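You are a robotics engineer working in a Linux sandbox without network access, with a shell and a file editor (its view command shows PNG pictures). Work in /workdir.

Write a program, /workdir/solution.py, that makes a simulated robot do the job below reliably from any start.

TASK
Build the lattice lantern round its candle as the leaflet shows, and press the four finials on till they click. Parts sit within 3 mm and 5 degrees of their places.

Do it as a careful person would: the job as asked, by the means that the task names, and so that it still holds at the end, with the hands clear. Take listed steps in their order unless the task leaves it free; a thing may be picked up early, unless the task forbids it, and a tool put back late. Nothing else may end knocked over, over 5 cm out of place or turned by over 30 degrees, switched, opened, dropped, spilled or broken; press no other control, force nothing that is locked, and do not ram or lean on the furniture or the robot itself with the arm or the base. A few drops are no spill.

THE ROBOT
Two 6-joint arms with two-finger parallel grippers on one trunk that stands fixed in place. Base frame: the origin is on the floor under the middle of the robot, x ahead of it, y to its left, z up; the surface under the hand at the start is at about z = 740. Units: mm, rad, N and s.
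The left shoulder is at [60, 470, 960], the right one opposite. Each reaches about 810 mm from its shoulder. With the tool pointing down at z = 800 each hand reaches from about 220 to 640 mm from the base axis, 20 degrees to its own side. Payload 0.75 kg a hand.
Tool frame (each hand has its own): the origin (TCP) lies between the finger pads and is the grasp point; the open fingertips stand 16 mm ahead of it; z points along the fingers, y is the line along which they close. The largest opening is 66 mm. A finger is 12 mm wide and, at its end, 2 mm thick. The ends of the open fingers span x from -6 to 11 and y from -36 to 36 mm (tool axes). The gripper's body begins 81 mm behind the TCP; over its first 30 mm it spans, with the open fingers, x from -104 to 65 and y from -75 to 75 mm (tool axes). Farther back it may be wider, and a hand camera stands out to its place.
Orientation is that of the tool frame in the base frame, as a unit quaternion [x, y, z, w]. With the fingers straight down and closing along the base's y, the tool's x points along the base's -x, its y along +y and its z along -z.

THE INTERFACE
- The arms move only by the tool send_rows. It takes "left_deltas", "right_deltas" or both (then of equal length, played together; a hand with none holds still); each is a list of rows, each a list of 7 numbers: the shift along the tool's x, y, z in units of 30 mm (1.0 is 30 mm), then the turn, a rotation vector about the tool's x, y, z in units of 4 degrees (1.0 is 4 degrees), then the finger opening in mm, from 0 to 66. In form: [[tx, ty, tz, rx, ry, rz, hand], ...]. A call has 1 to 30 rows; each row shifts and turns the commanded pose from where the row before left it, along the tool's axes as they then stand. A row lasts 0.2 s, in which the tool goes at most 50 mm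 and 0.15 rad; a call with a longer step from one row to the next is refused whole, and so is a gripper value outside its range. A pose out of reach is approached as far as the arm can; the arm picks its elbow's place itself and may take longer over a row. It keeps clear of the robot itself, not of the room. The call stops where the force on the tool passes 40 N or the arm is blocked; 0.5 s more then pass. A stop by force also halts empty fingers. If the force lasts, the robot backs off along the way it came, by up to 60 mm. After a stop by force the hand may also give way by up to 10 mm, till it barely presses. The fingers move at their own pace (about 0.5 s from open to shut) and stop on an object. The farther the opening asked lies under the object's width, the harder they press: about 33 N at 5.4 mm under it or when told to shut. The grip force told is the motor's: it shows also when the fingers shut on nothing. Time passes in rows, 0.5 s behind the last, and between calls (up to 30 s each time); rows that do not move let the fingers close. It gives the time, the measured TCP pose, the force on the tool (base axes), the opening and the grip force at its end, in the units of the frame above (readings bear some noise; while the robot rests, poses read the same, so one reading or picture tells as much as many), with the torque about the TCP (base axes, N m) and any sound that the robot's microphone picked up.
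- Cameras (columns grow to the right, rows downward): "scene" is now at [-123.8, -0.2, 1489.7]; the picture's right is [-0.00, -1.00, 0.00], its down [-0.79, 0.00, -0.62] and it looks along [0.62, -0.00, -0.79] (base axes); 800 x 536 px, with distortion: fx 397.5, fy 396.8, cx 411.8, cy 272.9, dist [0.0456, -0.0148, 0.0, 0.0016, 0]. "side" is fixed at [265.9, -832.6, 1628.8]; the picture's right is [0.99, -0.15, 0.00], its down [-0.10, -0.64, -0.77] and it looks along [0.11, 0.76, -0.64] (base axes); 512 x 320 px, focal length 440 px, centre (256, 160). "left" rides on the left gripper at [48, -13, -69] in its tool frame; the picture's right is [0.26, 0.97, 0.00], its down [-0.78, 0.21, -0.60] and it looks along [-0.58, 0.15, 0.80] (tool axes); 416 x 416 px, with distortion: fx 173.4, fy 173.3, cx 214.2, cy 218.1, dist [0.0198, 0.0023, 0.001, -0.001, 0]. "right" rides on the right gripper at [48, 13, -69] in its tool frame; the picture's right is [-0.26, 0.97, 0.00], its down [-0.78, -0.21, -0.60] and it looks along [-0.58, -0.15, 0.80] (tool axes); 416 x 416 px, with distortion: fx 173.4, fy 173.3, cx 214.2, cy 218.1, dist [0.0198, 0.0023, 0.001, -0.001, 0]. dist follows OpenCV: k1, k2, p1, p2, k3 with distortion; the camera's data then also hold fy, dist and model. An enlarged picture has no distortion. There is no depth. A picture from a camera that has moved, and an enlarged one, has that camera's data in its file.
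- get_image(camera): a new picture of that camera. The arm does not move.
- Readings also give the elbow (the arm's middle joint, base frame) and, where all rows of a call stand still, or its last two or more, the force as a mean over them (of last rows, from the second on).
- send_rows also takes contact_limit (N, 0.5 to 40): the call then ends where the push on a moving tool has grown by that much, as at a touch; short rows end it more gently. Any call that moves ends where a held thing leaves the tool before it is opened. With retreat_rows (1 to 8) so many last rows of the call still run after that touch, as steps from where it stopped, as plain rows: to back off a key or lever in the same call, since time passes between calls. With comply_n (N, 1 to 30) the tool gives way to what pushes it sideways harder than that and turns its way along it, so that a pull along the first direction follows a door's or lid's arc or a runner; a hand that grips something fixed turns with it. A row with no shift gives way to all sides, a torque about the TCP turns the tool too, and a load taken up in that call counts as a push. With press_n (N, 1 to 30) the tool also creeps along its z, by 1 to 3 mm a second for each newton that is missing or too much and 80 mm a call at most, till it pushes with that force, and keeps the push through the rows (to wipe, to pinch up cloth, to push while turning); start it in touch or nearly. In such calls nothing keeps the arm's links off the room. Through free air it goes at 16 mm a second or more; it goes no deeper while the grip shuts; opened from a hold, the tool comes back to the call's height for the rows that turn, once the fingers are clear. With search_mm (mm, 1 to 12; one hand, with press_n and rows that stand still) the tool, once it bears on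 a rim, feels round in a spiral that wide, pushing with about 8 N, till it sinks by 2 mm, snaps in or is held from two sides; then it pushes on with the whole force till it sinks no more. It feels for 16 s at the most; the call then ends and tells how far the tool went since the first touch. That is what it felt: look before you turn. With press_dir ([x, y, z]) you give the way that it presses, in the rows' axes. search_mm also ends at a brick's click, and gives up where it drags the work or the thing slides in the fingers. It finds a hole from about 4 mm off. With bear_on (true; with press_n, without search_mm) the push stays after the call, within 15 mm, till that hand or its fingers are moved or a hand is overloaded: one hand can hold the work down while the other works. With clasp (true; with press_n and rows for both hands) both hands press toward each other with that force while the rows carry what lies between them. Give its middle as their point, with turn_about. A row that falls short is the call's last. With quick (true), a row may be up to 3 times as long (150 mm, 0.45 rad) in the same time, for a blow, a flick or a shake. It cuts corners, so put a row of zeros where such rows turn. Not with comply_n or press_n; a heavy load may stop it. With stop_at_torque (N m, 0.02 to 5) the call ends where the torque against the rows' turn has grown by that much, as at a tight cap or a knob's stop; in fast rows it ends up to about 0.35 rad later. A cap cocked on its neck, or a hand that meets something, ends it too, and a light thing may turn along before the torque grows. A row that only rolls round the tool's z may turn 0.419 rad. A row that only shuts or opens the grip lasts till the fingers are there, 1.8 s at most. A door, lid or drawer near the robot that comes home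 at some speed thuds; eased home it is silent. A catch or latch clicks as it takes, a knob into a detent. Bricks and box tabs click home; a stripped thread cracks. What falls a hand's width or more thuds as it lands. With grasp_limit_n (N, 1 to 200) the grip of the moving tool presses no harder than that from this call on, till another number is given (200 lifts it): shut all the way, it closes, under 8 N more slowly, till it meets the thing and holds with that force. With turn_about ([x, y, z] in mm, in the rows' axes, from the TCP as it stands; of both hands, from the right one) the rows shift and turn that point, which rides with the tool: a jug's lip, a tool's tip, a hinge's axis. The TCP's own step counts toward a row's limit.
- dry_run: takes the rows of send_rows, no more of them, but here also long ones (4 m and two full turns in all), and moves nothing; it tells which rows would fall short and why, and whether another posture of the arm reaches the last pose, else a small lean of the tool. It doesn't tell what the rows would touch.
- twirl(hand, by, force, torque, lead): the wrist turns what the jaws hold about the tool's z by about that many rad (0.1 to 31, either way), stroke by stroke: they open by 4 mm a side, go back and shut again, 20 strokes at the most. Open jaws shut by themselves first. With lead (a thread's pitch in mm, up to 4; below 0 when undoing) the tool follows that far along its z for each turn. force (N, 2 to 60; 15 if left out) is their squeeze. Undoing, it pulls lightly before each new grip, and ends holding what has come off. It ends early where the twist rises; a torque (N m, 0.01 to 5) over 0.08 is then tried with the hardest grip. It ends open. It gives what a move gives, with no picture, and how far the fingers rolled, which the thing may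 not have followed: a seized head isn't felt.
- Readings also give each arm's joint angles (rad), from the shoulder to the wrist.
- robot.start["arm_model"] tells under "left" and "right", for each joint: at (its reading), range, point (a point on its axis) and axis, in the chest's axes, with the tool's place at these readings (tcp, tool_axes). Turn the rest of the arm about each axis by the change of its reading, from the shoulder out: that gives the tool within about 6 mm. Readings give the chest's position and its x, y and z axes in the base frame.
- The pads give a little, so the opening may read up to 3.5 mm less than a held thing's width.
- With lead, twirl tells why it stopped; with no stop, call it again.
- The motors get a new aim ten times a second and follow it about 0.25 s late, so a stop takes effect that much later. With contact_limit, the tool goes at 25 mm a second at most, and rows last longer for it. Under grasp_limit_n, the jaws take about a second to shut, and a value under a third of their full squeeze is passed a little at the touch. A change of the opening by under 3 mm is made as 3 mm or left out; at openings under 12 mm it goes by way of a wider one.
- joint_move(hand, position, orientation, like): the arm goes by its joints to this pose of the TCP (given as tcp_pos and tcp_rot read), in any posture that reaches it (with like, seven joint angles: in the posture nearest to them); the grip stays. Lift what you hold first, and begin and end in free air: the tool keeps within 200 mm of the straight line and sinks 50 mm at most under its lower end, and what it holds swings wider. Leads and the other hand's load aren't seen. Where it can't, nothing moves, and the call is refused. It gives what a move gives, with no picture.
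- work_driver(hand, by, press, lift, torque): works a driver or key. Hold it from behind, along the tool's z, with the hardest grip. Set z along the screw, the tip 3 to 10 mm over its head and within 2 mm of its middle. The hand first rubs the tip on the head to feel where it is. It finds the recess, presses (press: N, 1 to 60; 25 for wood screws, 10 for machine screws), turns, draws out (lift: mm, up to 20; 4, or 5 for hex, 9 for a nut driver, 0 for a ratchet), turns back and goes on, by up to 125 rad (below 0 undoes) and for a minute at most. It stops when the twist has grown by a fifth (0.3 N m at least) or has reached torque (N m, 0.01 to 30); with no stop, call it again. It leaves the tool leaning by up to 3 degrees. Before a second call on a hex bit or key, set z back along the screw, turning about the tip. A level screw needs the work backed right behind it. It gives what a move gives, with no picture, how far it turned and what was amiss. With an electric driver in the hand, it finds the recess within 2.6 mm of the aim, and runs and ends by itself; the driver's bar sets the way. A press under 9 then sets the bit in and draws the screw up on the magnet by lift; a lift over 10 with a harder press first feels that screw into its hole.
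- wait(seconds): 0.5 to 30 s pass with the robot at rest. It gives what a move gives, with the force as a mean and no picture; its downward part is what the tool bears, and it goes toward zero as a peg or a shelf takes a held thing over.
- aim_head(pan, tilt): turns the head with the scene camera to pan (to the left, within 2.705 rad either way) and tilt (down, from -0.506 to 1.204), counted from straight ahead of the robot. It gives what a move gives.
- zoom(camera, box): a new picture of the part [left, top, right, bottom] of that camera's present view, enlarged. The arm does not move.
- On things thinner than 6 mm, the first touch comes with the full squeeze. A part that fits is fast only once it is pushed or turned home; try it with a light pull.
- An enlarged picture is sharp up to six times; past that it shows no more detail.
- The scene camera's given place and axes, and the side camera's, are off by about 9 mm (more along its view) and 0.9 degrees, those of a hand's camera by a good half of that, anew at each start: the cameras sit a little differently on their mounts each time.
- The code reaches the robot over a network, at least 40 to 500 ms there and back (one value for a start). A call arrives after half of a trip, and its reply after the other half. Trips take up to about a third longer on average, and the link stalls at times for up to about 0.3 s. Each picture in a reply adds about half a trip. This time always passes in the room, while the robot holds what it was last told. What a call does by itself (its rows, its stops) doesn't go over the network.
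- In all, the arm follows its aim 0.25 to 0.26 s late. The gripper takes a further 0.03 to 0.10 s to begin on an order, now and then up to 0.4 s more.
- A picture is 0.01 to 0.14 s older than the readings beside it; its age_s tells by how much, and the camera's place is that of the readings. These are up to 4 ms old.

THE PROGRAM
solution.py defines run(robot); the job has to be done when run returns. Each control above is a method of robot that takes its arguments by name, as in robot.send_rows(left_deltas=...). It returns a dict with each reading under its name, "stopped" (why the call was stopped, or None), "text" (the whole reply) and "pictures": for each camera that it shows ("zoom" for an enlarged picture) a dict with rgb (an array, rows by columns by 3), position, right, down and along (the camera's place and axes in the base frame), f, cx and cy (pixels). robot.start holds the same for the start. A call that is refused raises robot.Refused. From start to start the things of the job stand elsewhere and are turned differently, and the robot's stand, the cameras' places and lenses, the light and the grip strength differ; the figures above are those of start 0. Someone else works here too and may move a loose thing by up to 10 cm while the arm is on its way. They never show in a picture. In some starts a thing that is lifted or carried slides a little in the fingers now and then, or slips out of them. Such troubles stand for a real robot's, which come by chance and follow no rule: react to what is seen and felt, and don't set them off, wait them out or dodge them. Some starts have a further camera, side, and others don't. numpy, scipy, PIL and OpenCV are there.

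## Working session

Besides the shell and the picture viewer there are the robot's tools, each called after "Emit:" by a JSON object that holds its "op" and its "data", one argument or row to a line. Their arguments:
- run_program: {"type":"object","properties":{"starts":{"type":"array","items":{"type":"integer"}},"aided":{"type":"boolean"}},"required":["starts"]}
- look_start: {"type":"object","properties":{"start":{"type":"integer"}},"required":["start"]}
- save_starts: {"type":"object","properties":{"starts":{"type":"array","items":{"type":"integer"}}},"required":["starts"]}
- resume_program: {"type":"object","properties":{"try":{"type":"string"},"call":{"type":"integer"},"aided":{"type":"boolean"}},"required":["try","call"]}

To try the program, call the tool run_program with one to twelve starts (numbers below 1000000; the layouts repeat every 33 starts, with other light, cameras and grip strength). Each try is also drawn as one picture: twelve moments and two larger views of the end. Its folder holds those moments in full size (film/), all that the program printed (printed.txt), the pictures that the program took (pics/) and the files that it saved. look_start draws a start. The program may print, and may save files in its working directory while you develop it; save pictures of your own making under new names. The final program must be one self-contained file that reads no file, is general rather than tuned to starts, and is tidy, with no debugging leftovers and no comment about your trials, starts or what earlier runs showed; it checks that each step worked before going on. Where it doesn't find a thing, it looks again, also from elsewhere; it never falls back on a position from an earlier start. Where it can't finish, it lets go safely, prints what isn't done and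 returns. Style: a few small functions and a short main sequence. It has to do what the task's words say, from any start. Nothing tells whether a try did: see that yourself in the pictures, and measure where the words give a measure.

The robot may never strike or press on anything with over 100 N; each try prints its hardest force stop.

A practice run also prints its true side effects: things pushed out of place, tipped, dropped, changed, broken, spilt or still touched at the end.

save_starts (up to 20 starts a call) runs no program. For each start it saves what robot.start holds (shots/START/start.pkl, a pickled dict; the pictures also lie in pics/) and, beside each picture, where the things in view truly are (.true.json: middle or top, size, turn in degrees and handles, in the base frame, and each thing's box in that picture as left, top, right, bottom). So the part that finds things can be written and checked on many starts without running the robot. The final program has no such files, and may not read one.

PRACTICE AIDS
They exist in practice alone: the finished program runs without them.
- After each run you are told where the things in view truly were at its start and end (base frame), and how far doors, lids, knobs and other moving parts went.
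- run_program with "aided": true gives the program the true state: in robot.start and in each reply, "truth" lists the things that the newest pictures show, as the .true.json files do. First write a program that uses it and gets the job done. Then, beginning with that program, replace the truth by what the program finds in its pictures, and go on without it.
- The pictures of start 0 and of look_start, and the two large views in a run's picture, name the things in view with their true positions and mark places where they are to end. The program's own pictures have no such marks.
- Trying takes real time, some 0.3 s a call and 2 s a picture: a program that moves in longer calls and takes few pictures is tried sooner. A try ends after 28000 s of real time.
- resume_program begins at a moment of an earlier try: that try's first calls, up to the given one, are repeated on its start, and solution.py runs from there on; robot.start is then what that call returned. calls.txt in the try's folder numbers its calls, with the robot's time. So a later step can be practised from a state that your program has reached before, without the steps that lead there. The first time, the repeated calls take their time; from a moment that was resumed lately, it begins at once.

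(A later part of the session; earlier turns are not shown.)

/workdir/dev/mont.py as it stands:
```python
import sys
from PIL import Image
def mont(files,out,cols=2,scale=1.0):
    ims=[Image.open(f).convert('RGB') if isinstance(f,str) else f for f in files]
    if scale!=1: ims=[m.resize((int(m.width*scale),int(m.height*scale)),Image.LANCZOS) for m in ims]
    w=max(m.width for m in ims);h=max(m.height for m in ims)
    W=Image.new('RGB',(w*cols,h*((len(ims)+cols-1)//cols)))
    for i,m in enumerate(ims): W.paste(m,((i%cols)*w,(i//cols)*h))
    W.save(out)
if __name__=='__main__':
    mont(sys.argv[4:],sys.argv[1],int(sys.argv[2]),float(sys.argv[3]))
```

Emit:
{"op": "run_program", "data": {
  "starts": [165,167,168,170,171,173,174,176,177,179,180,182]
}}

```text
start 165: the program ran to its end; ended at 1739 s after 618 calls; force stops 0; side effects: none; picture: runs/032_start165/film.png
truly, at the start (base frame, mm): lantern base middle [576.0, 92.0, 754.0], turned -99.0 degrees; brass candle socket middle [409.0, 171.0, 751.0], turned 29.0 degrees; battery candle middle [364.0, -32.0, 774.0], turned 42.0 degrees; grooved post middle [441.0, 245.0, 830.0], turned -90.0 degrees; grooved post middle [497.0, 245.0, 830.0], turned -90.0 degrees; grooved post middle [553.0, 245.0, 830.0], turned -90.0 degrees; grooved post middle [609.0, 245.0, 830.0], turned -90.0 degrees; lattice pane middle [444.0, -80.0, 810.0], turned -90.0 degrees; lattice pane middle [498.0, -80.0, 810.0], turned -90.0 degrees; lattice pane middle [552.0, -80.0, 810.0], turned -90.0 degrees; lattice pane middle [606.0, -80.0, 810.0], turned -90.0 degrees; crown frame middle [580.0, 390.0, 755.0], turned -158.0 degrees; lattice grille middle [353.0, 380.0, 757.0], turned -102.0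 degrees; finial middle [458.0, -222.0, 749.0], turned -135.0 degrees; finial middle [380.0, 56.0, 749.0], turned 72.0 degrees; finial middle [433.0, 20.0, 749.0], turned 81.0 degrees
truly, at the end (base frame, mm): lantern base middle [401.0, 65.0, 754.0], turned -76.0 degrees; brass candle socket middle [401.0, 65.0, 773.0], turned 13.0 degrees; battery candle middle [401.0, 65.0, 800.0], turned -64.0 degrees; grooved post middle [467.0, 26.0, 832.0], turned 104.0 degrees; grooved post middle [441.0, 130.0, 832.0], turned -166.0 degrees; grooved post middle [362.0, -1.0, 832.0], turned 14.0 degrees; grooved post middle [336.0, 104.0, 832.0], turned -76.0 degrees; lattice pane middle [454.0, 78.0, 826.0], turned -76.0 degrees; lattice pane middle [415.0, 12.0, 826.0], turned -165.0 degrees; lattice pane middle [349.0, 51.0, 826.0], turned -76.0 degrees; lattice pane middle [606.0, -80.0, 810.0], turned -90.0 degrees; crown frame middle [580.0, 390.0, 755.0], turned -158.0 degrees; lattice grille middle [353.0, 380.0, 757.0], turned -102.0 degrees; finial middle [458.0, -222.0, 749.0], turned -135.0 degrees; finial middle [377.0, 291.0, 749.0], turned -7.0 degrees; finial middle [450.0, 429.0, 749.0], turned 129.0 degrees
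Stopped: no hand can move the pane. Not done: pane, crown, finial, grille.

start 167: the program ran to its end; ended at 2623 s after 971 calls; force stops 0; side effects: none; picture: runs/032_start167/film.png
truly, at the start (base frame, mm): lantern base middle [528.0, 21.0, 754.0], turned -68.0 degrees; brass candle socket middle [373.0, 16.0, 751.0], turned -178.0 degrees; battery candle middle [451.0, -322.0, 774.0], turned -122.0 degrees; grooved post middle [391.0, 145.0, 830.0], turned -90.0 degrees; grooved post middle [447.0, 145.0, 830.0], turned -90.0 degrees; grooved post middle [503.0, 145.0, 830.0], turned -90.0 degrees; grooved post middle [559.0, 145.0, 830.0], turned -90.0 degrees; lattice pane middle [394.0, -180.0, 810.0], turned -90.0 degrees; lattice pane middle [448.0, -180.0, 810.0], turned -90.0 degrees; lattice pane middle [502.0, -180.0, 810.0], turned -90.0 degrees; lattice pane middle [556.0, -180.0, 810.0], turned -90.0 degrees; crown frame middle [520.0, 328.0, 754.0], turned 30.0 degrees; lattice grille middle [310.0, 324.0, 757.0], turned 124.0 degrees; finial middle [324.0, -296.0, 749.0], turned 96.0 degrees; finial middle [300.0, -57.0, 749.0], turned 14.0 degrees; finial middle [583.0, -315.0, 749.0], turned -62.0 degrees
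truly, at the end (base frame, mm): lantern base middle [334.0, -19.0, 754.0], turned -74.0 degrees; brass candle socket middle [334.0, -18.0, 773.0], turned 93.0 degrees; battery candle middle [335.0, -17.0, 800.0], turned -106.0 degrees; grooved post middle [401.0, -56.0, 832.0], turned 106.0 degrees; grooved post middle [297.0, -86.0, 832.0], turned 15.0 degrees; grooved post middle [371.0, 49.0, 832.0], turned -164.0 degrees; grooved post middle [267.0, 18.0, 832.0], turned -74.0 degrees; lattice pane middle [349.0, -71.0, 826.0], turned 16.0 degrees; lattice pane middle [386.0, -3.0, 826.0], turned -74.0 degrees; lattice pane middle [282.0, -34.0, 826.0], turned -74.0 degrees; lattice pane middle [319.0, 33.0, 826.0], turned -164.0 degrees; crown frame middle [334.0, -19.0, 899.0], turned -164.0 degrees; lattice grille middle [335.0, -19.0, 917.0], turned -164.0 degrees; finial middle [402.0, -56.0, 919.0], turned -101.0 degrees; finial middle [371.0, 49.0, 919.0], turned -65.0 degrees; finial middle [297.0, -86.0, 919.0], turned -88.0 degrees
The lantern is built.

start 168: the program ran to its end; ended at 2780 s after 1083 calls; force stops 0; side effects: none; picture: runs/032_start168/film.png
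truly, at the start (base frame, mm): lantern base middle [589.0, -38.0, 754.0], turned 168.0 degrees; brass candle socket middle [369.0, 0.0, 751.0], turned -40.0 degrees; battery candle middle [356.0, 165.0, 774.0], turned -112.0 degrees; grooved post middle [441.0, 95.0, 830.0], turned -90.0 degrees; grooved post middle [497.0, 95.0, 830.0], turned -90.0 degrees; grooved post middle [553.0, 95.0, 830.0], turned -90.0 degrees; grooved post middle [609.0, 95.0, 830.0], turned -90.0 degrees; lattice pane middle [444.0, -230.0, 810.0], turned -90.0 degrees; lattice pane middle [498.0, -230.0, 810.0], turned -90.0 degrees; lattice pane middle [552.0, -230.0, 810.0], turned -90.0 degrees; lattice pane middle [606.0, -230.0, 810.0], turned -90.0 degrees; crown frame middle [512.0, 290.0, 752.0], turned 177.0 degrees; lattice grille middle [363.0, 281.0, 757.0], turned 44.0 degrees; finial middle [537.0, -343.0, 749.0], turned -138.0 degrees; finial middle [609.0, -306.0, 749.0], turned 76.0 degrees; finial middle [386.0, -235.0, 749.0], turned -89.0 degrees
truly, at the end (base frame, mm): lantern base middle [378.0, -86.0, 754.0], turned 180.0 degrees; brass candle socket middle [378.0, -87.0, 773.0], turned 36.0 degrees; battery candle middle [379.0, -87.0, 800.0], turned 173.0 degrees; grooved post middle [432.0, -141.0, 832.0], turned 90.0 degrees; grooved post middle [324.0, -140.0, 832.0], turned 0.0 degrees; grooved post middle [324.0, -32.0, 832.0], turned -90.0 degrees; grooved post middle [432.0, -33.0, 832.0], turned 180.0 degrees; lattice pane middle [324.0, -86.0, 826.0], turned 90.0 degrees; lattice pane middle [377.0, -140.0, 826.0], turned -1.0 degrees; lattice pane middle [432.0, -87.0, 826.0], turned -90.0 degrees; lattice pane middle [378.0, -32.0, 826.0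], turned 179.0 degrees; crown frame middle [378.0, -86.0, 899.0], turned -91.0 degrees; lattice grille middle [378.0, -86.0, 916.0], turned -91.0 degrees; finial middle [324.0, -140.0, 919.0], turned 148.0 degrees; finial middle [432.0, -33.0, 919.0], turned -55.0 degrees; finial middle [432.0, -141.0, 919.0], turned -60.0 degrees
Handling the base: the fingers did not close on the base.
Handling the socket: the socket is not where it was.
The lantern is built.

start 170: the program ran to its end; ended at 2534 s after 976 calls; force stops 0; side effects: none; picture: runs/032_start170/film.png
truly, at the start (base frame, mm): lantern base middle [517.0, 107.0, 754.0], turned -11.0 degrees; brass candle socket middle [320.0, -164.0, 751.0], turned 39.0 degrees; battery candle middle [314.0, 212.0, 774.0], turned -160.0 degrees; grooved post middle [391.0, 245.0, 830.0], turned -90.0 degrees; grooved post middle [447.0, 245.0, 830.0], turned -90.0 degrees; grooved post middle [503.0, 245.0, 830.0], turned -90.0 degrees; grooved post middle [559.0, 245.0, 830.0], turned -90.0 degrees; lattice pane middle [394.0, -80.0, 810.0], turned -90.0 degrees; lattice pane middle [448.0, -80.0, 810.0], turned -90.0 degrees; lattice pane middle [502.0, -80.0, 810.0], turned -90.0 degrees; lattice pane middle [556.0, -80.0, 810.0], turned -90.0 degrees; crown frame middle [586.0, 401.0, 753.0], turned -164.0 degrees; lattice grille middle [335.0, 334.0, 757.0], turned -46.0 degrees; finial middle [275.0, 61.0, 749.0], turned 178.0 degrees; finial middle [561.0, -203.0, 749.0], turned 133.0 degrees; finial middle [374.0, 102.0, 749.0], turned 136.0 degrees
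truly, at the end (base frame, mm): lantern base middle [332.0, 63.0, 754.0], turned 44.0 degrees; brass candle socket middle [332.0, 63.0, 773.0], turned 133.0 degrees; battery candle middle [333.0, 63.0, 800.0], turned 110.0 degrees; grooved post middle [408.0, 62.0, 832.0], turned 134.0 degrees; grooved post middle [332.0, 139.0, 832.0], turned -135.0 degrees; grooved post middle [330.0, -14.0, 832.0], turned 44.0 degrees; grooved post middle [255.0, 63.0, 832.0], turned -46.0 degrees; lattice pane middle [371.0, 101.0, 826.0], turned -46.0 degrees; lattice pane middle [292.0, 25.0, 826.0], turned -46.0 degrees; lattice pane middle [369.0, 24.0, 826.0], turned -136.0 degrees; lattice pane middle [293.0, 101.0, 826.0], turned -136.0 degrees; crown frame middle [331.0, 62.0, 899.0], turned -136.0 degrees; lattice grille middle [331.0, 63.0, 916.0], turned -136.0 degrees; finial middle [332.0, 139.0, 919.0], turned 82.0 degrees; finial middle [408.0, 62.0, 919.0], turned -92.0 degrees; finial middle [255.0, 63.0, 919.0], turned 74.0 degrees
Handling the base: the base is not where it was.
The lantern is built.

start 171: the program ran to its end; ended at 2812 s after 1066 calls; force stops 0; side effects: none; picture: runs/032_start171/film.png
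truly, at the start (base frame, mm): lantern base middle [510.0, 3.0, 754.0], turned -143.0 degrees; brass candle socket middle [311.0, 48.0, 751.0], turned 20.0 degrees; battery candle middle [404.0, -293.0, 774.0], turned 6.0 degrees; grooved post middle [391.0, 145.0, 830.0], turned -90.0 degrees; grooved post middle [447.0, 145.0, 830.0], turned -90.0 degrees; grooved post middle [503.0, 145.0, 830.0], turned -90.0 degrees; grooved post middle [559.0, 145.0, 830.0], turned -90.0 degrees; lattice pane middle [394.0, -180.0, 810.0], turned -90.0 degrees; lattice pane middle [448.0, -180.0, 810.0], turned -90.0 degrees; lattice pane middle [502.0, -180.0, 810.0], turned -90.0 degrees; lattice pane middle [556.0, -180.0, 810.0], turned -90.0 degrees; crown frame middle [584.0, 307.0, 753.0], turned -21.0 degrees; lattice grille middle [371.0, 242.0, 757.0], turned 143.0 degrees; finial middle [660.0, -291.0, 749.0], turned 32.0 degrees; finial middle [609.0, -336.0, 749.0], turned 121.0 degrees; finial middle [372.0, -38.0, 749.0], turned -14.0 degrees
truly, at the end (base frame, mm): lantern base middle [335.0, -16.0, 754.0], turned -164.0 degrees; brass candle socket middle [335.0, -16.0, 773.0], turned 34.0 degrees; battery candle middle [335.0, -17.0, 800.0], turned -159.0 degrees; grooved post middle [402.0, -54.0, 832.0], turned 106.0 degrees; grooved post middle [297.0, -83.0, 832.0], turned 16.0 degrees; grooved post middle [268.0, 21.0, 832.0], turned -75.0 degrees; grooved post middle [372.0, 51.0, 832.0], turned -164.0 degrees; lattice pane middle [350.0, -69.0, 826.0], turned 16.0 degrees; lattice pane middle [387.0, -2.0, 826.0], turned -74.0 degrees; lattice pane middle [283.0, -31.0, 826.0], turned -74.0 degrees; lattice pane middle [321.0, 36.0, 826.0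], turned -164.0 degrees; crown frame middle [335.0, -16.0, 899.0], turned -74.0 degrees; lattice grille middle [334.0, -16.0, 916.0], turned -164.0 degrees; finial middle [372.0, 51.0, 919.0], turned -152.0 degrees; finial middle [297.0, -83.0, 919.0], turned 167.0 degrees; finial middle [402.0, -54.0, 919.0], turned 162.0 degrees
Handling the base: stopped in row 12 (right hand): the held thing left the tool; the commanded pose is now the measured one.
Handling the socket: stopped in row 22 (left hand): the held thing left the tool; the commanded pose is now the measured one.
Handling the finial: stopped in row 13 (right hand): the held thing left the tool; the commanded pose is now the measured one.
Handling the finial: the finial is not where it was.
Handling the finial: the finial is not where it was.
Handling the grille: the grille is not where it was.
The lantern is built.

start 173: the program ran to its end; ended at 2472 s after 977 calls; force stops 0; side effects: none; picture: runs/032_start173/film.png
truly, at the start (base frame, mm): lantern base middle [527.0, 55.0, 754.0], turned -34.0 degrees; brass candle socket middle [280.0, 123.0, 751.0], turned -87.0 degrees; battery candle middle [308.0, -228.0, 774.0], turned 65.0 degrees; grooved post middle [391.0, 195.0, 830.0], turned -90.0 degrees; grooved post middle [447.0, 195.0, 830.0], turned -90.0 degrees; grooved post middle [503.0, 195.0, 830.0], turned -90.0 degrees; grooved post middle [559.0, 195.0, 830.0], turned -90.0 degrees; lattice pane middle [394.0, -130.0, 810.0], turned -90.0 degrees; lattice pane middle [448.0, -130.0, 810.0], turned -90.0 degrees; lattice pane middle [502.0, -130.0, 810.0], turned -90.0 degrees; lattice pane middle [556.0, -130.0, 810.0], turned -90.0 degrees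; crown frame middle [504.0, 301.0, 755.0], turned -91.0 degrees; lattice grille middle [327.0, 340.0, 757.0], turned 2.0 degrees; finial middle [285.0, -1.0, 749.0], turned -143.0 degrees; finial middle [649.0, -258.0, 749.0], turned -143.0 degrees; finial middle [385.0, -268.0, 749.0], turned 155.0 degrees
truly, at the end (base frame, mm): lantern base middle [375.0, 15.0, 754.0], turned 1.0 degrees; brass candle socket middle [375.0, 15.0, 773.0], turned -25.0 degrees; battery candle middle [375.0, 15.0, 800.0], turned -28.0 degrees; grooved post middle [430.0, -38.0, 832.0], turned 91.0 degrees; grooved post middle [428.0, 70.0, 832.0], turned -179.0 degrees; grooved post middle [322.0, -40.0, 832.0], turned 1.0 degrees; grooved post middle [320.0, 68.0, 832.0], turned -89.0 degrees; lattice pane middle [374.0, 69.0, 826.0], turned 1.0 degrees; lattice pane middle [321.0, 14.0, 826.0], turned -89.0 degrees; lattice pane middle [376.0, -39.0, 826.0], turned -179.0 degrees; lattice pane middle [429.0, 16.0, 826.0], turned -89.0 degrees; crown frame middle [375.0, 15.0, 899.0], turned -89.0 degrees; lattice grille middle [374.0, 15.0, 916.0], turned 91.0 degrees; finial middle [322.0, -40.0, 919.0], turned -170.0 degrees; finial middle [428.0, 70.0, 919.0], turned -107.0 degrees; finial middle [430.0, -38.0, 919.0], turned -53.0 degrees
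The lantern is built.

start 174: the program ran to its end; ended at 3525 s after 1271 calls; force stops 0; side effects: none; picture: runs/032_start174/film.png
truly, at the start (base frame, mm): lantern base middle [558.0, -72.0, 754.0], turned 95.0 degrees; brass candle socket middle [445.0, 210.0, 751.0], turned -80.0 degrees; battery candle middle [333.0, -202.0, 774.0], turned 56.0 degrees; grooved post middle [441.0, 95.0, 830.0], turned -90.0 degrees; grooved post middle [497.0, 95.0, 830.0], turned -90.0 degrees; grooved post middle [553.0, 95.0, 830.0], turned -90.0 degrees; grooved post middle [609.0, 95.0, 830.0], turned -90.0 degrees; lattice pane middle [444.0, -230.0, 810.0], turned -90.0 degrees; lattice pane middle [498.0, -230.0, 810.0], turned -90.0 degrees; lattice pane middle [552.0, -230.0, 810.0], turned -90.0 degrees; lattice pane middle [606.0, -230.0, 810.0], turned -90.0 degrees; crown frame middle [591.0, 279.0, 754.0], turned -69.0 degrees; lattice grille middle [361.0, -27.0, 757.0], turned -9.0 degrees; finial middle [668.0, -91.0, 749.0], turned 14.0 degrees; finial middle [443.0, -18.0, 749.0], turned -19.0 degrees; finial middle [409.0, -121.0, 749.0], turned -64.0 degrees
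truly, at the end (base frame, mm): lantern base middle [342.0, -147.0, 754.0], turned 140.0 degrees; brass candle socket middle [341.0, -148.0, 773.0], turned 31.0 degrees; battery candle middle [341.0, -148.0, 800.0], turned 92.0 degrees; grooved post middle [418.0, -140.0, 832.0], turned 140.0 degrees; grooved post middle [349.0, -223.0, 832.0], turned 51.0 degrees; grooved post middle [266.0, -154.0, 832.0], turned -39.0 degrees; grooved post middle [335.0, -71.0, 832.0], turned -130.0 degrees; lattice pane middle [384.0, -182.0, 826.0], turned 50.0 degrees; lattice pane middle [307.0, -189.0, 826.0], turned 140.0 degrees; lattice pane middle [377.0, -106.0, 826.0], turned -40.0 degrees; lattice pane middle [301.0, -113.0, 826.0], turned -130.0 degrees; crown frame middle [342.0, -147.0, 899.0], turned -40.0 degrees; lattice grille middle [342.0, -147.0, 916.0], turned 50.0 degrees; finial middle [266.0, -154.0, 919.0], turned -111.0 degrees; finial middle [335.0, -71.0, 919.0], turned -140.0 degrees; finial middle [349.0, -223.0, 919.0], turned -50.0 degrees
Handling the crown: stopped in row 10 (left hand): the held thing left the tool; the commanded pose is now the measured one.
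Handling the finial: the finial is not where it was.
Handling the finial: the finial is not where it was.
The lantern is built.

start 176: the program ran to its end; ended at 2690 s after 1116 calls; force stops 0; side effects: none; picture: runs/032_start176/film.png
truly, at the start (base frame, mm): lantern base middle [543.0, 8.0, 754.0], turned -70.0 degrees; brass candle socket middle [356.0, 65.0, 751.0], turned -150.0 degrees; battery candle middle [405.0, -39.0, 774.0], turned -161.0 degrees; grooved post middle [391.0, 145.0, 830.0], turned -90.0 degrees; grooved post middle [447.0, 145.0, 830.0], turned -90.0 degrees; grooved post middle [503.0, 145.0, 830.0], turned -90.0 degrees; grooved post middle [559.0, 145.0, 830.0], turned -90.0 degrees; lattice pane middle [394.0, -180.0, 810.0], turned -90.0 degrees; lattice pane middle [448.0, -180.0, 810.0], turned -90.0 degrees; lattice pane middle [502.0, -180.0, 810.0], turned -90.0 degrees; lattice pane middle [556.0, -180.0, 810.0], turned -90.0 degrees; crown frame middle [507.0, 306.0, 755.0], turned -42.0 degrees; lattice grille middle [337.0, 224.0, 757.0], turned 109.0 degrees; finial middle [591.0, -328.0, 749.0], turned -72.0 degrees; finial middle [279.0, -207.0, 749.0], turned -9.0 degrees; finial middle [593.0, -245.0, 749.0], turned -110.0 degrees
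truly, at the end (base frame, mm): lantern base middle [337.0, -16.0, 754.0], turned -75.0 degrees; brass candle socket middle [338.0, -16.0, 773.0], turned 151.0 degrees; battery candle middle [338.0, -15.0, 800.0], turned -100.0 degrees; grooved post middle [404.0, -54.0, 832.0], turned 106.0 degrees; grooved post middle [300.0, -82.0, 832.0], turned 15.0 degrees; grooved post middle [271.0, 22.0, 832.0], turned -75.0 degrees; grooved post middle [375.0, 51.0, 832.0], turned -166.0 degrees; lattice pane middle [352.0, -68.0, 826.0], turned 15.0 degrees; lattice pane middle [323.0, 36.0, 826.0], turned -165.0 degrees; lattice pane middle [286.0, -30.0, 826.0], turned -74.0 degrees; lattice pane middle [389.0, -1.0, 826.0], turned -75.0 degrees; crown frame middle [337.0, -16.0, 899.0], turned 15.0 degrees; lattice grille middle [338.0, -16.0, 917.0], turned -164.0 degrees; finial middle [300.0, -82.0, 919.0], turned -80.0 degrees; finial middle [404.0, -54.0, 919.0], turned -76.0 degrees; finial middle [271.0, 22.0, 919.0], turned -152.0 degrees
Handling the pane: the pane does not go right home.
The lantern is built.

start 177: the program ran to its end; ended at 2788 s after 938 calls; force stops 0; side effects: none; picture: runs/032_start177/film.png
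truly, at the start (base frame, mm): lantern base middle [457.0, 47.0, 754.0], turned 87.0 degrees; brass candle socket middle [289.0, 249.0, 751.0], turned 168.0 degrees; battery candle middle [471.0, -267.0, 774.0], turned -54.0 degrees; grooved post middle [391.0, 195.0, 830.0], turned -90.0 degrees; grooved post middle [447.0, 195.0, 830.0], turned -90.0 degrees; grooved post middle [503.0, 195.0, 830.0], turned -90.0 degrees; grooved post middle [559.0, 195.0, 830.0], turned -90.0 degrees; lattice pane middle [394.0, -130.0, 810.0], turned -90.0 degrees; lattice pane middle [448.0, -130.0, 810.0], turned -90.0 degrees; lattice pane middle [502.0, -130.0, 810.0], turned -90.0 degrees; lattice pane middle [556.0, -130.0, 810.0], turned -90.0 degrees; crown frame middle [531.0, 306.0, 755.0], turned -176.0 degrees; lattice grille middle [346.0, 385.0, 758.0], turned 44.0 degrees; finial middle [580.0, 27.0, 749.0], turned 108.0 degrees; finial middle [279.0, -100.0, 749.0], turned 139.0 degrees; finial middle [619.0, -269.0, 749.0], turned -42.0 degrees
truly, at the end (base frame, mm): lantern base middle [330.0, 15.0, 754.0], turned 105.0 degrees; brass candle socket middle [330.0, 15.0, 773.0], turned -73.0 degrees; battery candle middle [329.0, 16.0, 800.0], turned 5.0 degrees; grooved post middle [291.0, -51.0, 832.0], turned 15.0 degrees; grooved post middle [396.0, -23.0, 832.0], turned 105.0 degrees; grooved post middle [368.0, 81.0, 832.0], turned -165.0 degrees; grooved post middle [264.0, 54.0, 832.0], turned -75.0 degrees; lattice pane middle [382.0, 29.0, 826.0], turned -75.0 degrees; lattice pane middle [278.0, 2.0, 826.0], turned -75.0 degrees; lattice pane middle [344.0, -37.0, 826.0], turned -165.0 degrees; lattice pane middle [316.0, 68.0, 826.0],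 turned -165.0 degrees; crown frame middle [330.0, 15.0, 899.0], turned 105.0 degrees; lattice grille middle [329.0, 16.0, 916.0], turned 105.0 degrees; finial middle [368.0, 81.0, 919.0], turned -165.0 degrees; finial middle [264.0, 53.0, 919.0], turned -21.0 degrees; finial middle [396.0, -23.0, 919.0], turned 131.0 degrees
Handling the finial: the finial is not where it was.
The lantern is built.

start 179: the program ran to its end; ended at 2408 s after 928 calls; force stops 0; side effects: none; picture: runs/032_start179/film.png
truly, at the start (base frame, mm): lantern base middle [534.0, -98.0, 754.0], turned 94.0 degrees; brass candle socket middle [391.0, -40.0, 751.0], turned 1.0 degrees; battery candle middle [316.0, -410.0, 774.0], turned 49.0 degrees; grooved post middle [391.0, 45.0, 830.0], turned -90.0 degrees; grooved post middle [447.0, 45.0, 830.0], turned -90.0 degrees; grooved post middle [503.0, 45.0, 830.0], turned -90.0 degrees; grooved post middle [559.0, 45.0, 830.0], turned -90.0 degrees; lattice pane middle [394.0, -280.0, 810.0], turned -90.0 degrees; lattice pane middle [448.0, -280.0, 810.0], turned -90.0 degrees; lattice pane middle [502.0, -280.0, 810.0], turned -90.0 degrees; lattice pane middle [556.0, -280.0, 810.0], turned -90.0 degrees; crown frame middle [557.0, 228.0, 754.0], turned -120.0 degrees; lattice grille middle [377.0, 162.0, 757.0], turned -11.0 degrees; finial middle [516.0, -397.0, 749.0], turned -110.0 degrees; finial middle [411.0, -444.0, 749.0], turned -2.0 degrees; finial middle [315.0, -296.0, 749.0], turned -156.0 degrees
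truly, at the end (base frame, mm): lantern base middle [332.0, -116.0, 754.0], turned 89.0 degrees; brass candle socket middle [332.0, -116.0, 773.0], turned -135.0 degrees; battery candle middle [333.0, -116.0, 801.0], turned -89.0 degrees; grooved post middle [385.0, -171.0, 832.0], turned 89.0 degrees; grooved post middle [277.0, -169.0, 832.0], turned -1.0 degrees; grooved post middle [280.0, -61.0, 832.0], turned -91.0 degrees; grooved post middle [388.0, -62.0, 832.0], turned 179.0 degrees; lattice pane middle [331.0, -170.0, 826.0], turned -2.0 degrees; lattice pane middle [386.0, -116.0, 826.0], turned 89.0 degrees; lattice pane middle [334.0, -61.0, 826.0], turned -1.0 degrees; lattice pane middle [278.0, -115.0, 826.0], turned -91.0 degrees; crown frame middle [332.0, -116.0, 899.0], turned 179.0 degrees; lattice grille middle [377.0, 162.0, 757.0], turned -11.0 degrees; finial middle [388.0, -62.0, 919.0], turned 165.0 degrees; finial middle [277.0, -169.0, 919.0], turned -75.0 degrees; finial middle [385.0, -171.0, 919.0], turned -91.0 degrees
Handling the candle: the candle is not where it was.
Handling the finial: the finial is not where it was.
Stopped: a finial was not found. Not done: finial, grille.

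start 180: the program ran to its end; ended at 2794 s after 1000 calls; force stops 0; side effects: none; picture: runs/032_start180/film.png
truly, at the start (base frame, mm): lantern base middle [553.0, -3.0, 754.0], turned 156.0 degrees; brass candle socket middle [367.0, -125.0, 751.0], turned -159.0 degrees; battery candle middle [367.0, 124.0, 774.0], turned -52.0 degrees; grooved post middle [441.0, 145.0, 830.0], turned -90.0 degrees; grooved post middle [497.0, 145.0, 830.0], turned -90.0 degrees; grooved post middle [553.0, 145.0, 830.0], turned -90.0 degrees; grooved post middle [609.0, 145.0, 830.0], turned -90.0 degrees; lattice pane middle [444.0, -180.0, 810.0], turned -90.0 degrees; lattice pane middle [498.0, -180.0, 810.0], turned -90.0 degrees; lattice pane middle [552.0, -180.0, 810.0], turned -90.0 degrees; lattice pane middle [606.0, -180.0, 810.0], turned -90.0 degrees; crown frame middle [620.0, 253.0, 754.0], turned -3.0 degrees; lattice grille middle [373.0, 255.0, 757.0], turned -83.0 degrees; finial middle [416.0, -281.0, 749.0], turned 144.0 degrees; finial middle [413.0, -330.0, 749.0], turned -32.0 degrees; finial middle [492.0, -294.0, 749.0], turned 94.0 degrees
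truly, at the end (base frame, mm): lantern base middle [379.0, -41.0, 754.0], turned 180.0 degrees; brass candle socket middle [379.0, -40.0, 773.0], turned -97.0 degrees; battery candle middle [380.0, -40.0, 800.0], turned -142.0 degrees; grooved post middle [326.0, 14.0, 832.0], turned -90.0 degrees; grooved post middle [433.0, -95.0, 832.0], turned 90.0 degrees; grooved post middle [325.0, -95.0, 832.0], turned 0.0 degrees; grooved post middle [434.0, 14.0, 832.0], turned 180.0 degrees; lattice pane middle [326.0, -40.0, 826.0], turned 90.0 degrees; lattice pane middle [380.0, -94.0, 826.0], turned -180.0 degrees; lattice pane middle [434.0, -41.0, 826.0], turned -90.0 degrees; lattice pane middle [380.0, 14.0, 826.0], turned 180.0 degrees; crown frame middle [379.0, -41.0, 899.0], turned 0.0 degrees; lattice grille middle [378.0, -41.0, 916.0], turned 180.0 degrees; finial middle [433.0, 14.0, 919.0], turned -72.0 degrees; finial middle [433.0, -95.0, 919.0], turned -57.0 degrees; finial middle [326.0, 14.0, 919.0], turned 179.0 degrees
Handling the candle: the candle does not go right home.
Handling the candle: the candle does not go right home.
Handling the finial: stopped in row 6 (right hand): the held thing left the tool; the commanded pose is now the measured one.
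The lantern is built.

start 182: the program ran to its end; ended at 2735 s after 1063 calls; force stops 0; side effects: none; picture: runs/032_start182/film.png
truly, at the start (base frame, mm): lantern base middle [556.0, -3.0, 754.0], turned 88.0 degrees; brass candle socket middle [421.0, -28.0, 751.0], turned 2.0 degrees; battery candle middle [293.0, 125.0, 774.0], turned -85.0 degrees; grooved post middle [391.0, 145.0, 830.0], turned -90.0 degrees; grooved post middle [447.0, 145.0, 830.0], turned -90.0 degrees; grooved post middle [503.0, 145.0, 830.0], turned -90.0 degrees; grooved post middle [559.0, 145.0, 830.0], turned -90.0 degrees; lattice pane middle [394.0, -180.0, 810.0], turned -90.0 degrees; lattice pane middle [448.0, -180.0, 810.0], turned -90.0 degrees; lattice pane middle [502.0, -180.0, 810.0], turned -90.0 degrees; lattice pane middle [556.0, -180.0, 810.0], turned -90.0 degrees; crown frame middle [548.0, 277.0, 755.0], turned -88.0 degrees; lattice grille middle [355.0, 296.0, 757.0], turned -71.0 degrees; finial middle [453.0, -301.0, 749.0], turned 138.0 degrees; finial middle [636.0, -263.0, 749.0], turned -54.0 degrees; finial middle [449.0, -255.0, 749.0], turned -5.0 degrees
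truly, at the end (base frame, mm): lantern base middle [332.0, -17.0, 754.0], turned 104.0 degrees; brass candle socket middle [332.0, -17.0, 773.0], turned 137.0 degrees; battery candle middle [332.0, -18.0, 800.0], turned 170.0 degrees; grooved post middle [397.0, -57.0, 832.0], turned 104.0 degrees; grooved post middle [292.0, -83.0, 832.0], turned 14.0 degrees; grooved post middle [267.0, 23.0, 832.0], turned -76.0 degrees; grooved post middle [372.0, 48.0, 832.0], turned -166.0 degrees; lattice pane middle [345.0, -70.0, 826.0], turned 14.0 degrees; lattice pane middle [385.0, -5.0, 826.0], turned -76.0 degrees; lattice pane middle [280.0, -30.0, 826.0], turned -76.0 degrees; lattice pane middle [320.0, 35.0, 826.0], turned -166.0 degrees; crown frame middle [332.0, -17.0, 899.0], turned -76.0 degrees; lattice grille middle [332.0, -17.0, 916.0], turned 104.0 degrees; finial middle [292.0, -83.0, 919.0], turned -91.0 degrees; finial middle [372.0, 48.0, 919.0], turned -141.0 degrees; finial middle [267.0, 22.0, 919.0], turned -162.0 degrees
Handling the base: stopped in row 16 (left hand): the held thing left the tool; the commanded pose is now the measured one.
Handling the finial: the finial is not where it was.
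Handling the finial: the finial is not where it was.
The lantern is built.
```

```bash
cd /workdir; grep -n "plan \|site\|PRINT\|^errors" runs/032_start165/trace.txt | cut -c1-200; ls runs/032_start165/ck* | tr '\n' ' '; echo; grep -n "plan fin\|PRINT\|search finial" runs/032_start179/trace.txt | cut -c1-140 | awk '/search/ {if ($NF>0.35) print; next} {print}' | head -60; ls runs/032_start179/ck* | tr '\n' ' '
```

```text
32:errors [ 0.28 -0.06  0.05 -0.6  -0.89 -0.38  0.45 -0.44  0.24 -0.61 -0.59 -1.32 -0.02  0.35  0.49] [ 9.   14.57 15.38  5.87 39.83  6.61 12.19]
47:errors [-0.86 -0.   -0.17  1.63 -1.84  0.74 -0.48 -0.27 -0.14  0.08  0.06 -2.2  -0.25 -1.32 -0.77] [3.6  4.04 3.83 2.67 1.79 7.48 8.86]
51:site 15.48 [413.    55.16] 15.0 0.76
52:plan socket 2.01 0 1 0.01 left 10.0
81:site 14.78 [413.    55.16] 15.0 0.76
82:plan candle 2.12 0 1 0.12 left 20.0
109:site 14.08 [413.    55.16] 15.0 0.76
110:plan finial 4.19 0 40 1.4 left 70.0
138:site 13.38 [413.    55.16] 15.0 0.76
139:plan finial 4.89 0 34 2.08 left 60.0
168:site 12.68 [413.    55.16] 15.0 0.76
188:site 12.68 [413.    55.16] 15.0 0.06
203:plan socket 0.92 0 0 0.92 left 0.0
277:plan candle 0.24 0 0 0.24 left 0.0
332:plan post 0.14 0 0 0.06 left 20.0
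388:plan post 0.07 0 0 0.0 left 10.0
441:plan post 0.07 0 1 0.02 left 15.0
494:plan post 0.05 0 0 0.05 left 20.0
546:plan pane 57.21 0 0 2.55 left 36.0
615:plan pane 54.66 0 2 1.33 right 28.0
738:plan pane 53.33 0 1 2.33 right 36.0
808:plan pane 51 0 0 inf left 0.0
809:PRINT Stopped: no hand can move the pane. Not done: pane, crown, finial, grille.
runs/032_start165/ck202.pkl runs/032_start165/ck250.pkl runs/032_start165/ck294.pkl runs/032_start165/ck336.pkl runs/032_start165/ck374.pkl runs/032_start165/ck413.pkl runs/032_start165/ck450.pkl runs/032_start165/ck495.pkl runs/032_start165/ck568.pkl runs/032_start165/ck618.pkl 
12:search finial [ 403.41 -455.48  749.02] 0.63 0.99
13:search finial [ 514.33 -389.11  748.74] 0.6 0.95
14:search finial [ 322.19 -288.87  749.01] 0.63 0.96
15:search finial [ 737.45 -304.61  749.43] 0.56 0.77
176:PRINT Handling the candle: the candle is not where it was.
857:plan finial 8.76 0 0 1.67 right 60.0
932:plan finial 7.09 1 0 2.46 right 60.0
999:PRINT Handling the finial: the finial is not where it was.
1034:plan finial 4.63 0 0 1.79 right 60.0
1086:plan finial 2.84 0 0 2.84 right 50.0
1317:search finial [ 692.71 -181.47  748.8 ] 0.13 0.46
1341:PRINT Stopped: a finial was not found. Not done: finial, grille.
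runs/032_start179/ck105.pkl runs/032_start179/ck149.pkl runs/032_start179/ck163.pkl runs/032_start179/ck205.pkl runs/032_start179/ck243.pkl runs/032_start179/ck283.pkl runs/032_start179/ck326.pkl runs/032_start179/ck378.pkl runs/032_start179/ck426.pkl runs/032_start179/ck472.pkl runs/032_start179/ck516.pkl runs/032_start179/ck571.pkl runs/032_start179/ck615.pkl runs/032_start179/ck652.pkl runs/032_start179/ck671.pkl runs/032_start179/ck714.pkl runs/032_start179/ck729.pkl runs/032_start179/ck751.pkl runs/032_start179/ck788.pkl runs/032_start179/ck896.pkl 
```

View /workdir/runs/032_start179/film.png

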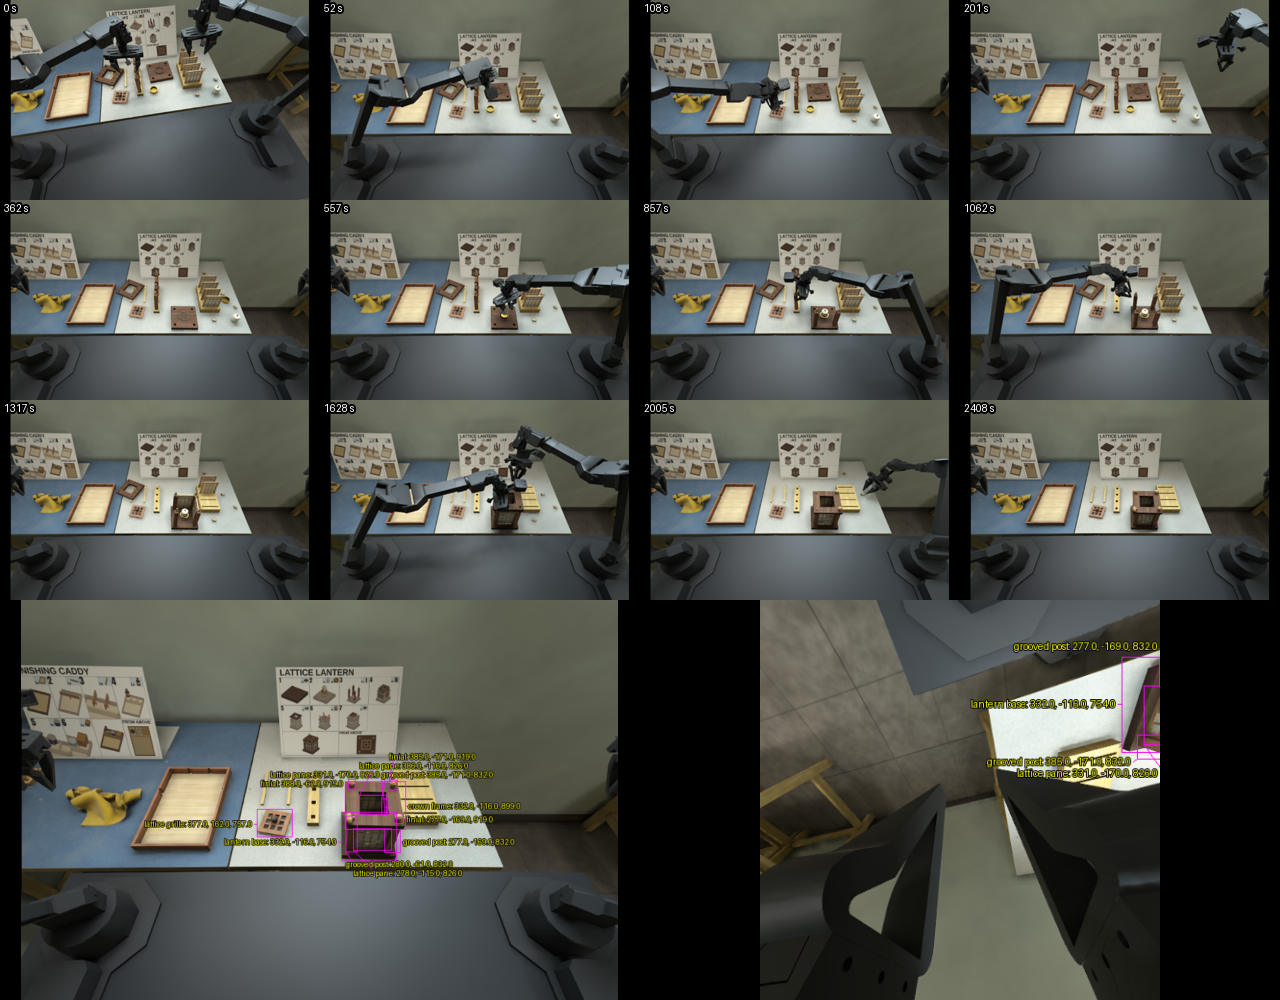

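```bash
cd /workdir; sed -n 1086,1175p runs/032_start179/trace.txt | grep -v "creep\|slide\|settle" | cut -c1-200 | tail -48; ls runs/032_start179/s1[4-9]* | tr '\n' ' ' | sed 's/runs.032_start179.//g'
```

```text
plan finial 2.84 0 0 2.84 right 50.0
   arrived [0.9  2.4  1.26]
sight finial 0.54 [-2.45 -2.56 -0.07  0.   -0.    0.47]
      [s141]
   FORCE [5.9, 1.3, -1.9]
   near 44.0 [-1.75 -0.49 -5.05]
   FORCE [-5.8, -0.9, 2.0]
   near 22 [-0.17 -1.2   1.4 ]
   near 0 [0.57 0.85 1.42]
grasp 16.8 [-1.11 -0.61  0.81 -0.08 -0.29 -0.17] [-9.96  0.   18.36]
watch 80 [ 37.93  27.86 220.6 ] [0.95 0.54 0.85 0.34 1.58 1.99]
   refine watcher seat 0.5 [-0.75 -2.33  1.12 -0.13  0.1   0.2 ]
   refine watcher part 0.72 [ 0.55 -0.42 -0.76 -0.01  0.09  0.02]
   refine holder  seat 0.59 [ 0.8   1.21  0.78  0.04 -0.08 -0.19]
   refine holder  part 0.38 [-0.59  0.33  0.01 -0.    0.03 -0.05]
      [s142]
      [s143]
   slips [ 0.6 -0.4  1.   0.  -0.   0. ] [ 1.1  0.2  0.7 -0.1 -0.6 -0. ] [ 1.3  1.7 -0.1  0.2 -0.1 -0.1]
   FORCE [-0.8, -2.4, 9.0]
   FORCE [-1.2, -0.7, 12.0]
   refine watcher seat 0.52 [ 0.42  2.02 -0.36 -0.7   0.27  0.26]
   refine watcher part 0.77 [ 0.08 -0.65 -0.22  0.09  1.16 -0.1 ]
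   refine holder  seat 0.49 [ 0.59  0.66  0.04 -0.26  0.23 -0.8 ]
   refine holder  part 0.36 [-1.14  0.23 -0.23  0.    0.01 -0.04]
      [s144]
      [s145]
   slips [ 1.5  2.2  0.9 -0.5  0.3 -0.5] [ 1.1  0.2  1.  -0.   0.6 -0. ] [ 1.6  2.1  0.1  0.4 -0.1 -0.6]
   FORCE [-1.6, -3.9, 8.2]
   FORCE [-1.8, -4.1, 13.9]
   FORCE [-1.5, -0.1, 12.8]
   refine watcher seat 0.49 [-0.04  1.23 -0.54 -0.46  0.09  0.21]
   refine watcher part 0.84 [-0.24 -0.2   0.17  0.02  0.01 -0.02]
   refine holder  seat 0.51 [ 1.07  1.7   0.43 -0.05 -0.05 -1.18]
   refine holder  part 0.3 [-1.05  0.01 -0.14  0.   -0.07 -0.01]
      [s146]
      [s147]
   slips [ 2.3  4.9  1.3 -0.6  0.2 -1.3] [ 1.5  0.4  1.9 -0.2  0.3  0. ] [ 2.   2.7  0.7  0.8 -0.2 -1.1]
   FORCE [-1.9, -2.2, 10.1]
   FORCE [-1.4, -2.3, 12.7]
   FORCE [-2.2, -1.8, 12.9]
   FORCE [-1.2, -1.5, 14.0]
   FORCE [-1.4, -2.8, 14.1]
   FORCE [-1.0, -3.0, 11.5]
   FORCE [-1.5, -0.8, 14.3]
over [ 1.89  0.15 19.54  0.37 -0.79 -0.13]
down 4 [ 3.31  3.15 16.85  1.41 -1.25 -0.12] [-1.3, -0.3, 19.5]
s140_refit.jpg s141_sight.jpg s142_look.jpg s143_look.jpg s144_look.jpg s145_look.jpg s146_look.jpg s147_look.jpg s148_look.jpg s149_look.jpg s150_look.jpg s151_look.jpg s152_look.jpg s153_look.jpg s154_look.jpg s155_look.jpg s156_look.jpg s157_look.jpg s158_refit.jpg s159_refit.jpg s160_refit.jpg 
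```

```bash
cd /workdir; sed -n 1175,1300p runs/032_start179/trace.txt | grep -v "creep\|slide\|settle\|FORCE\|refine" | cut -c1-200 | head -60; python dev/mont.py pics/a.png 3 0.55 runs/032_start179/s14[2-7]_look.jpg runs/032_start179/s15[6-7]_look.jpg runs/032_start179/s159_refit.jpg
```

```text
down 4 [ 3.31  3.15 16.85  1.41 -1.25 -0.12] [-1.3, -0.3, 19.5]
      [s148]
      [s149]
   slips [ 0.3  4.7  0.5 -0.7 -0.1 -1.1] [ 0.3  0.1  1.1 -0.   1.4 -0. ] [ 2.4  2.3  0.2  0.5  0.4 -0.8]
over [ 2.83 -0.42 18.84  0.21 -0.67 -0.37]
down 4 [ 3.43  1.92 16.21  1.16 -1.45 -0.23] [0.0, -0.4, 17.7]
      [s150]
      [s151]
   slips [ 0.1  5.2  0.7 -0.8 -0.1 -1.1] [-0.8 -0.1  0.2  0.   1.6  0. ] [ 2.3  2.2 -0.1  0.5  0.4 -0.8]
over [ 1.41 -0.11 16.95  0.07 -0.43 -0.15]
down 4 [ 1.85  2.87 15.2   1.22 -1.14  0.21] [-0.8, 0.8, 17.9]
      [s152]
      [s153]
   slips [ 0.4  4.4  0.7 -0.6 -0.  -1.1] [-1.8 -0.2 -0.6  0.   0.7  0.1] [ 1.9  2.1 -0.2  0.3  0.3 -0.8]
over [ 0.6   0.35 15.76  0.04 -0.25  0.06]
down 4 [ 3.16  2.34 11.83  0.75 -1.04  0.07] [0.3, 0.6, 15.4]
      [s154]
      [s155]
   slips [-2.7  2.4  1.1 -0.1 -0.8 -0.5] [-4.  -0.3  2.8  0.1  2.   0.1] [ 1.4  2.5 -1.3  0.   0.5 -0.6]
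over [-0.54  1.03 11.25 -0.11  0.28  0.33]
down 4 [ 0.83  0.79  6.43 -0.23 -0.43  0.43] [-1.1, -0.5, 7.3]
down 0 [ 0.35  0.82  1.51  0.12 -0.38  0.34] [-0.5, 1.3, 7.9]
pressed 4 [-1.03  1.76  1.17  0.12 -0.45  0.55] [-0.6, 1.4, 10.4]
```

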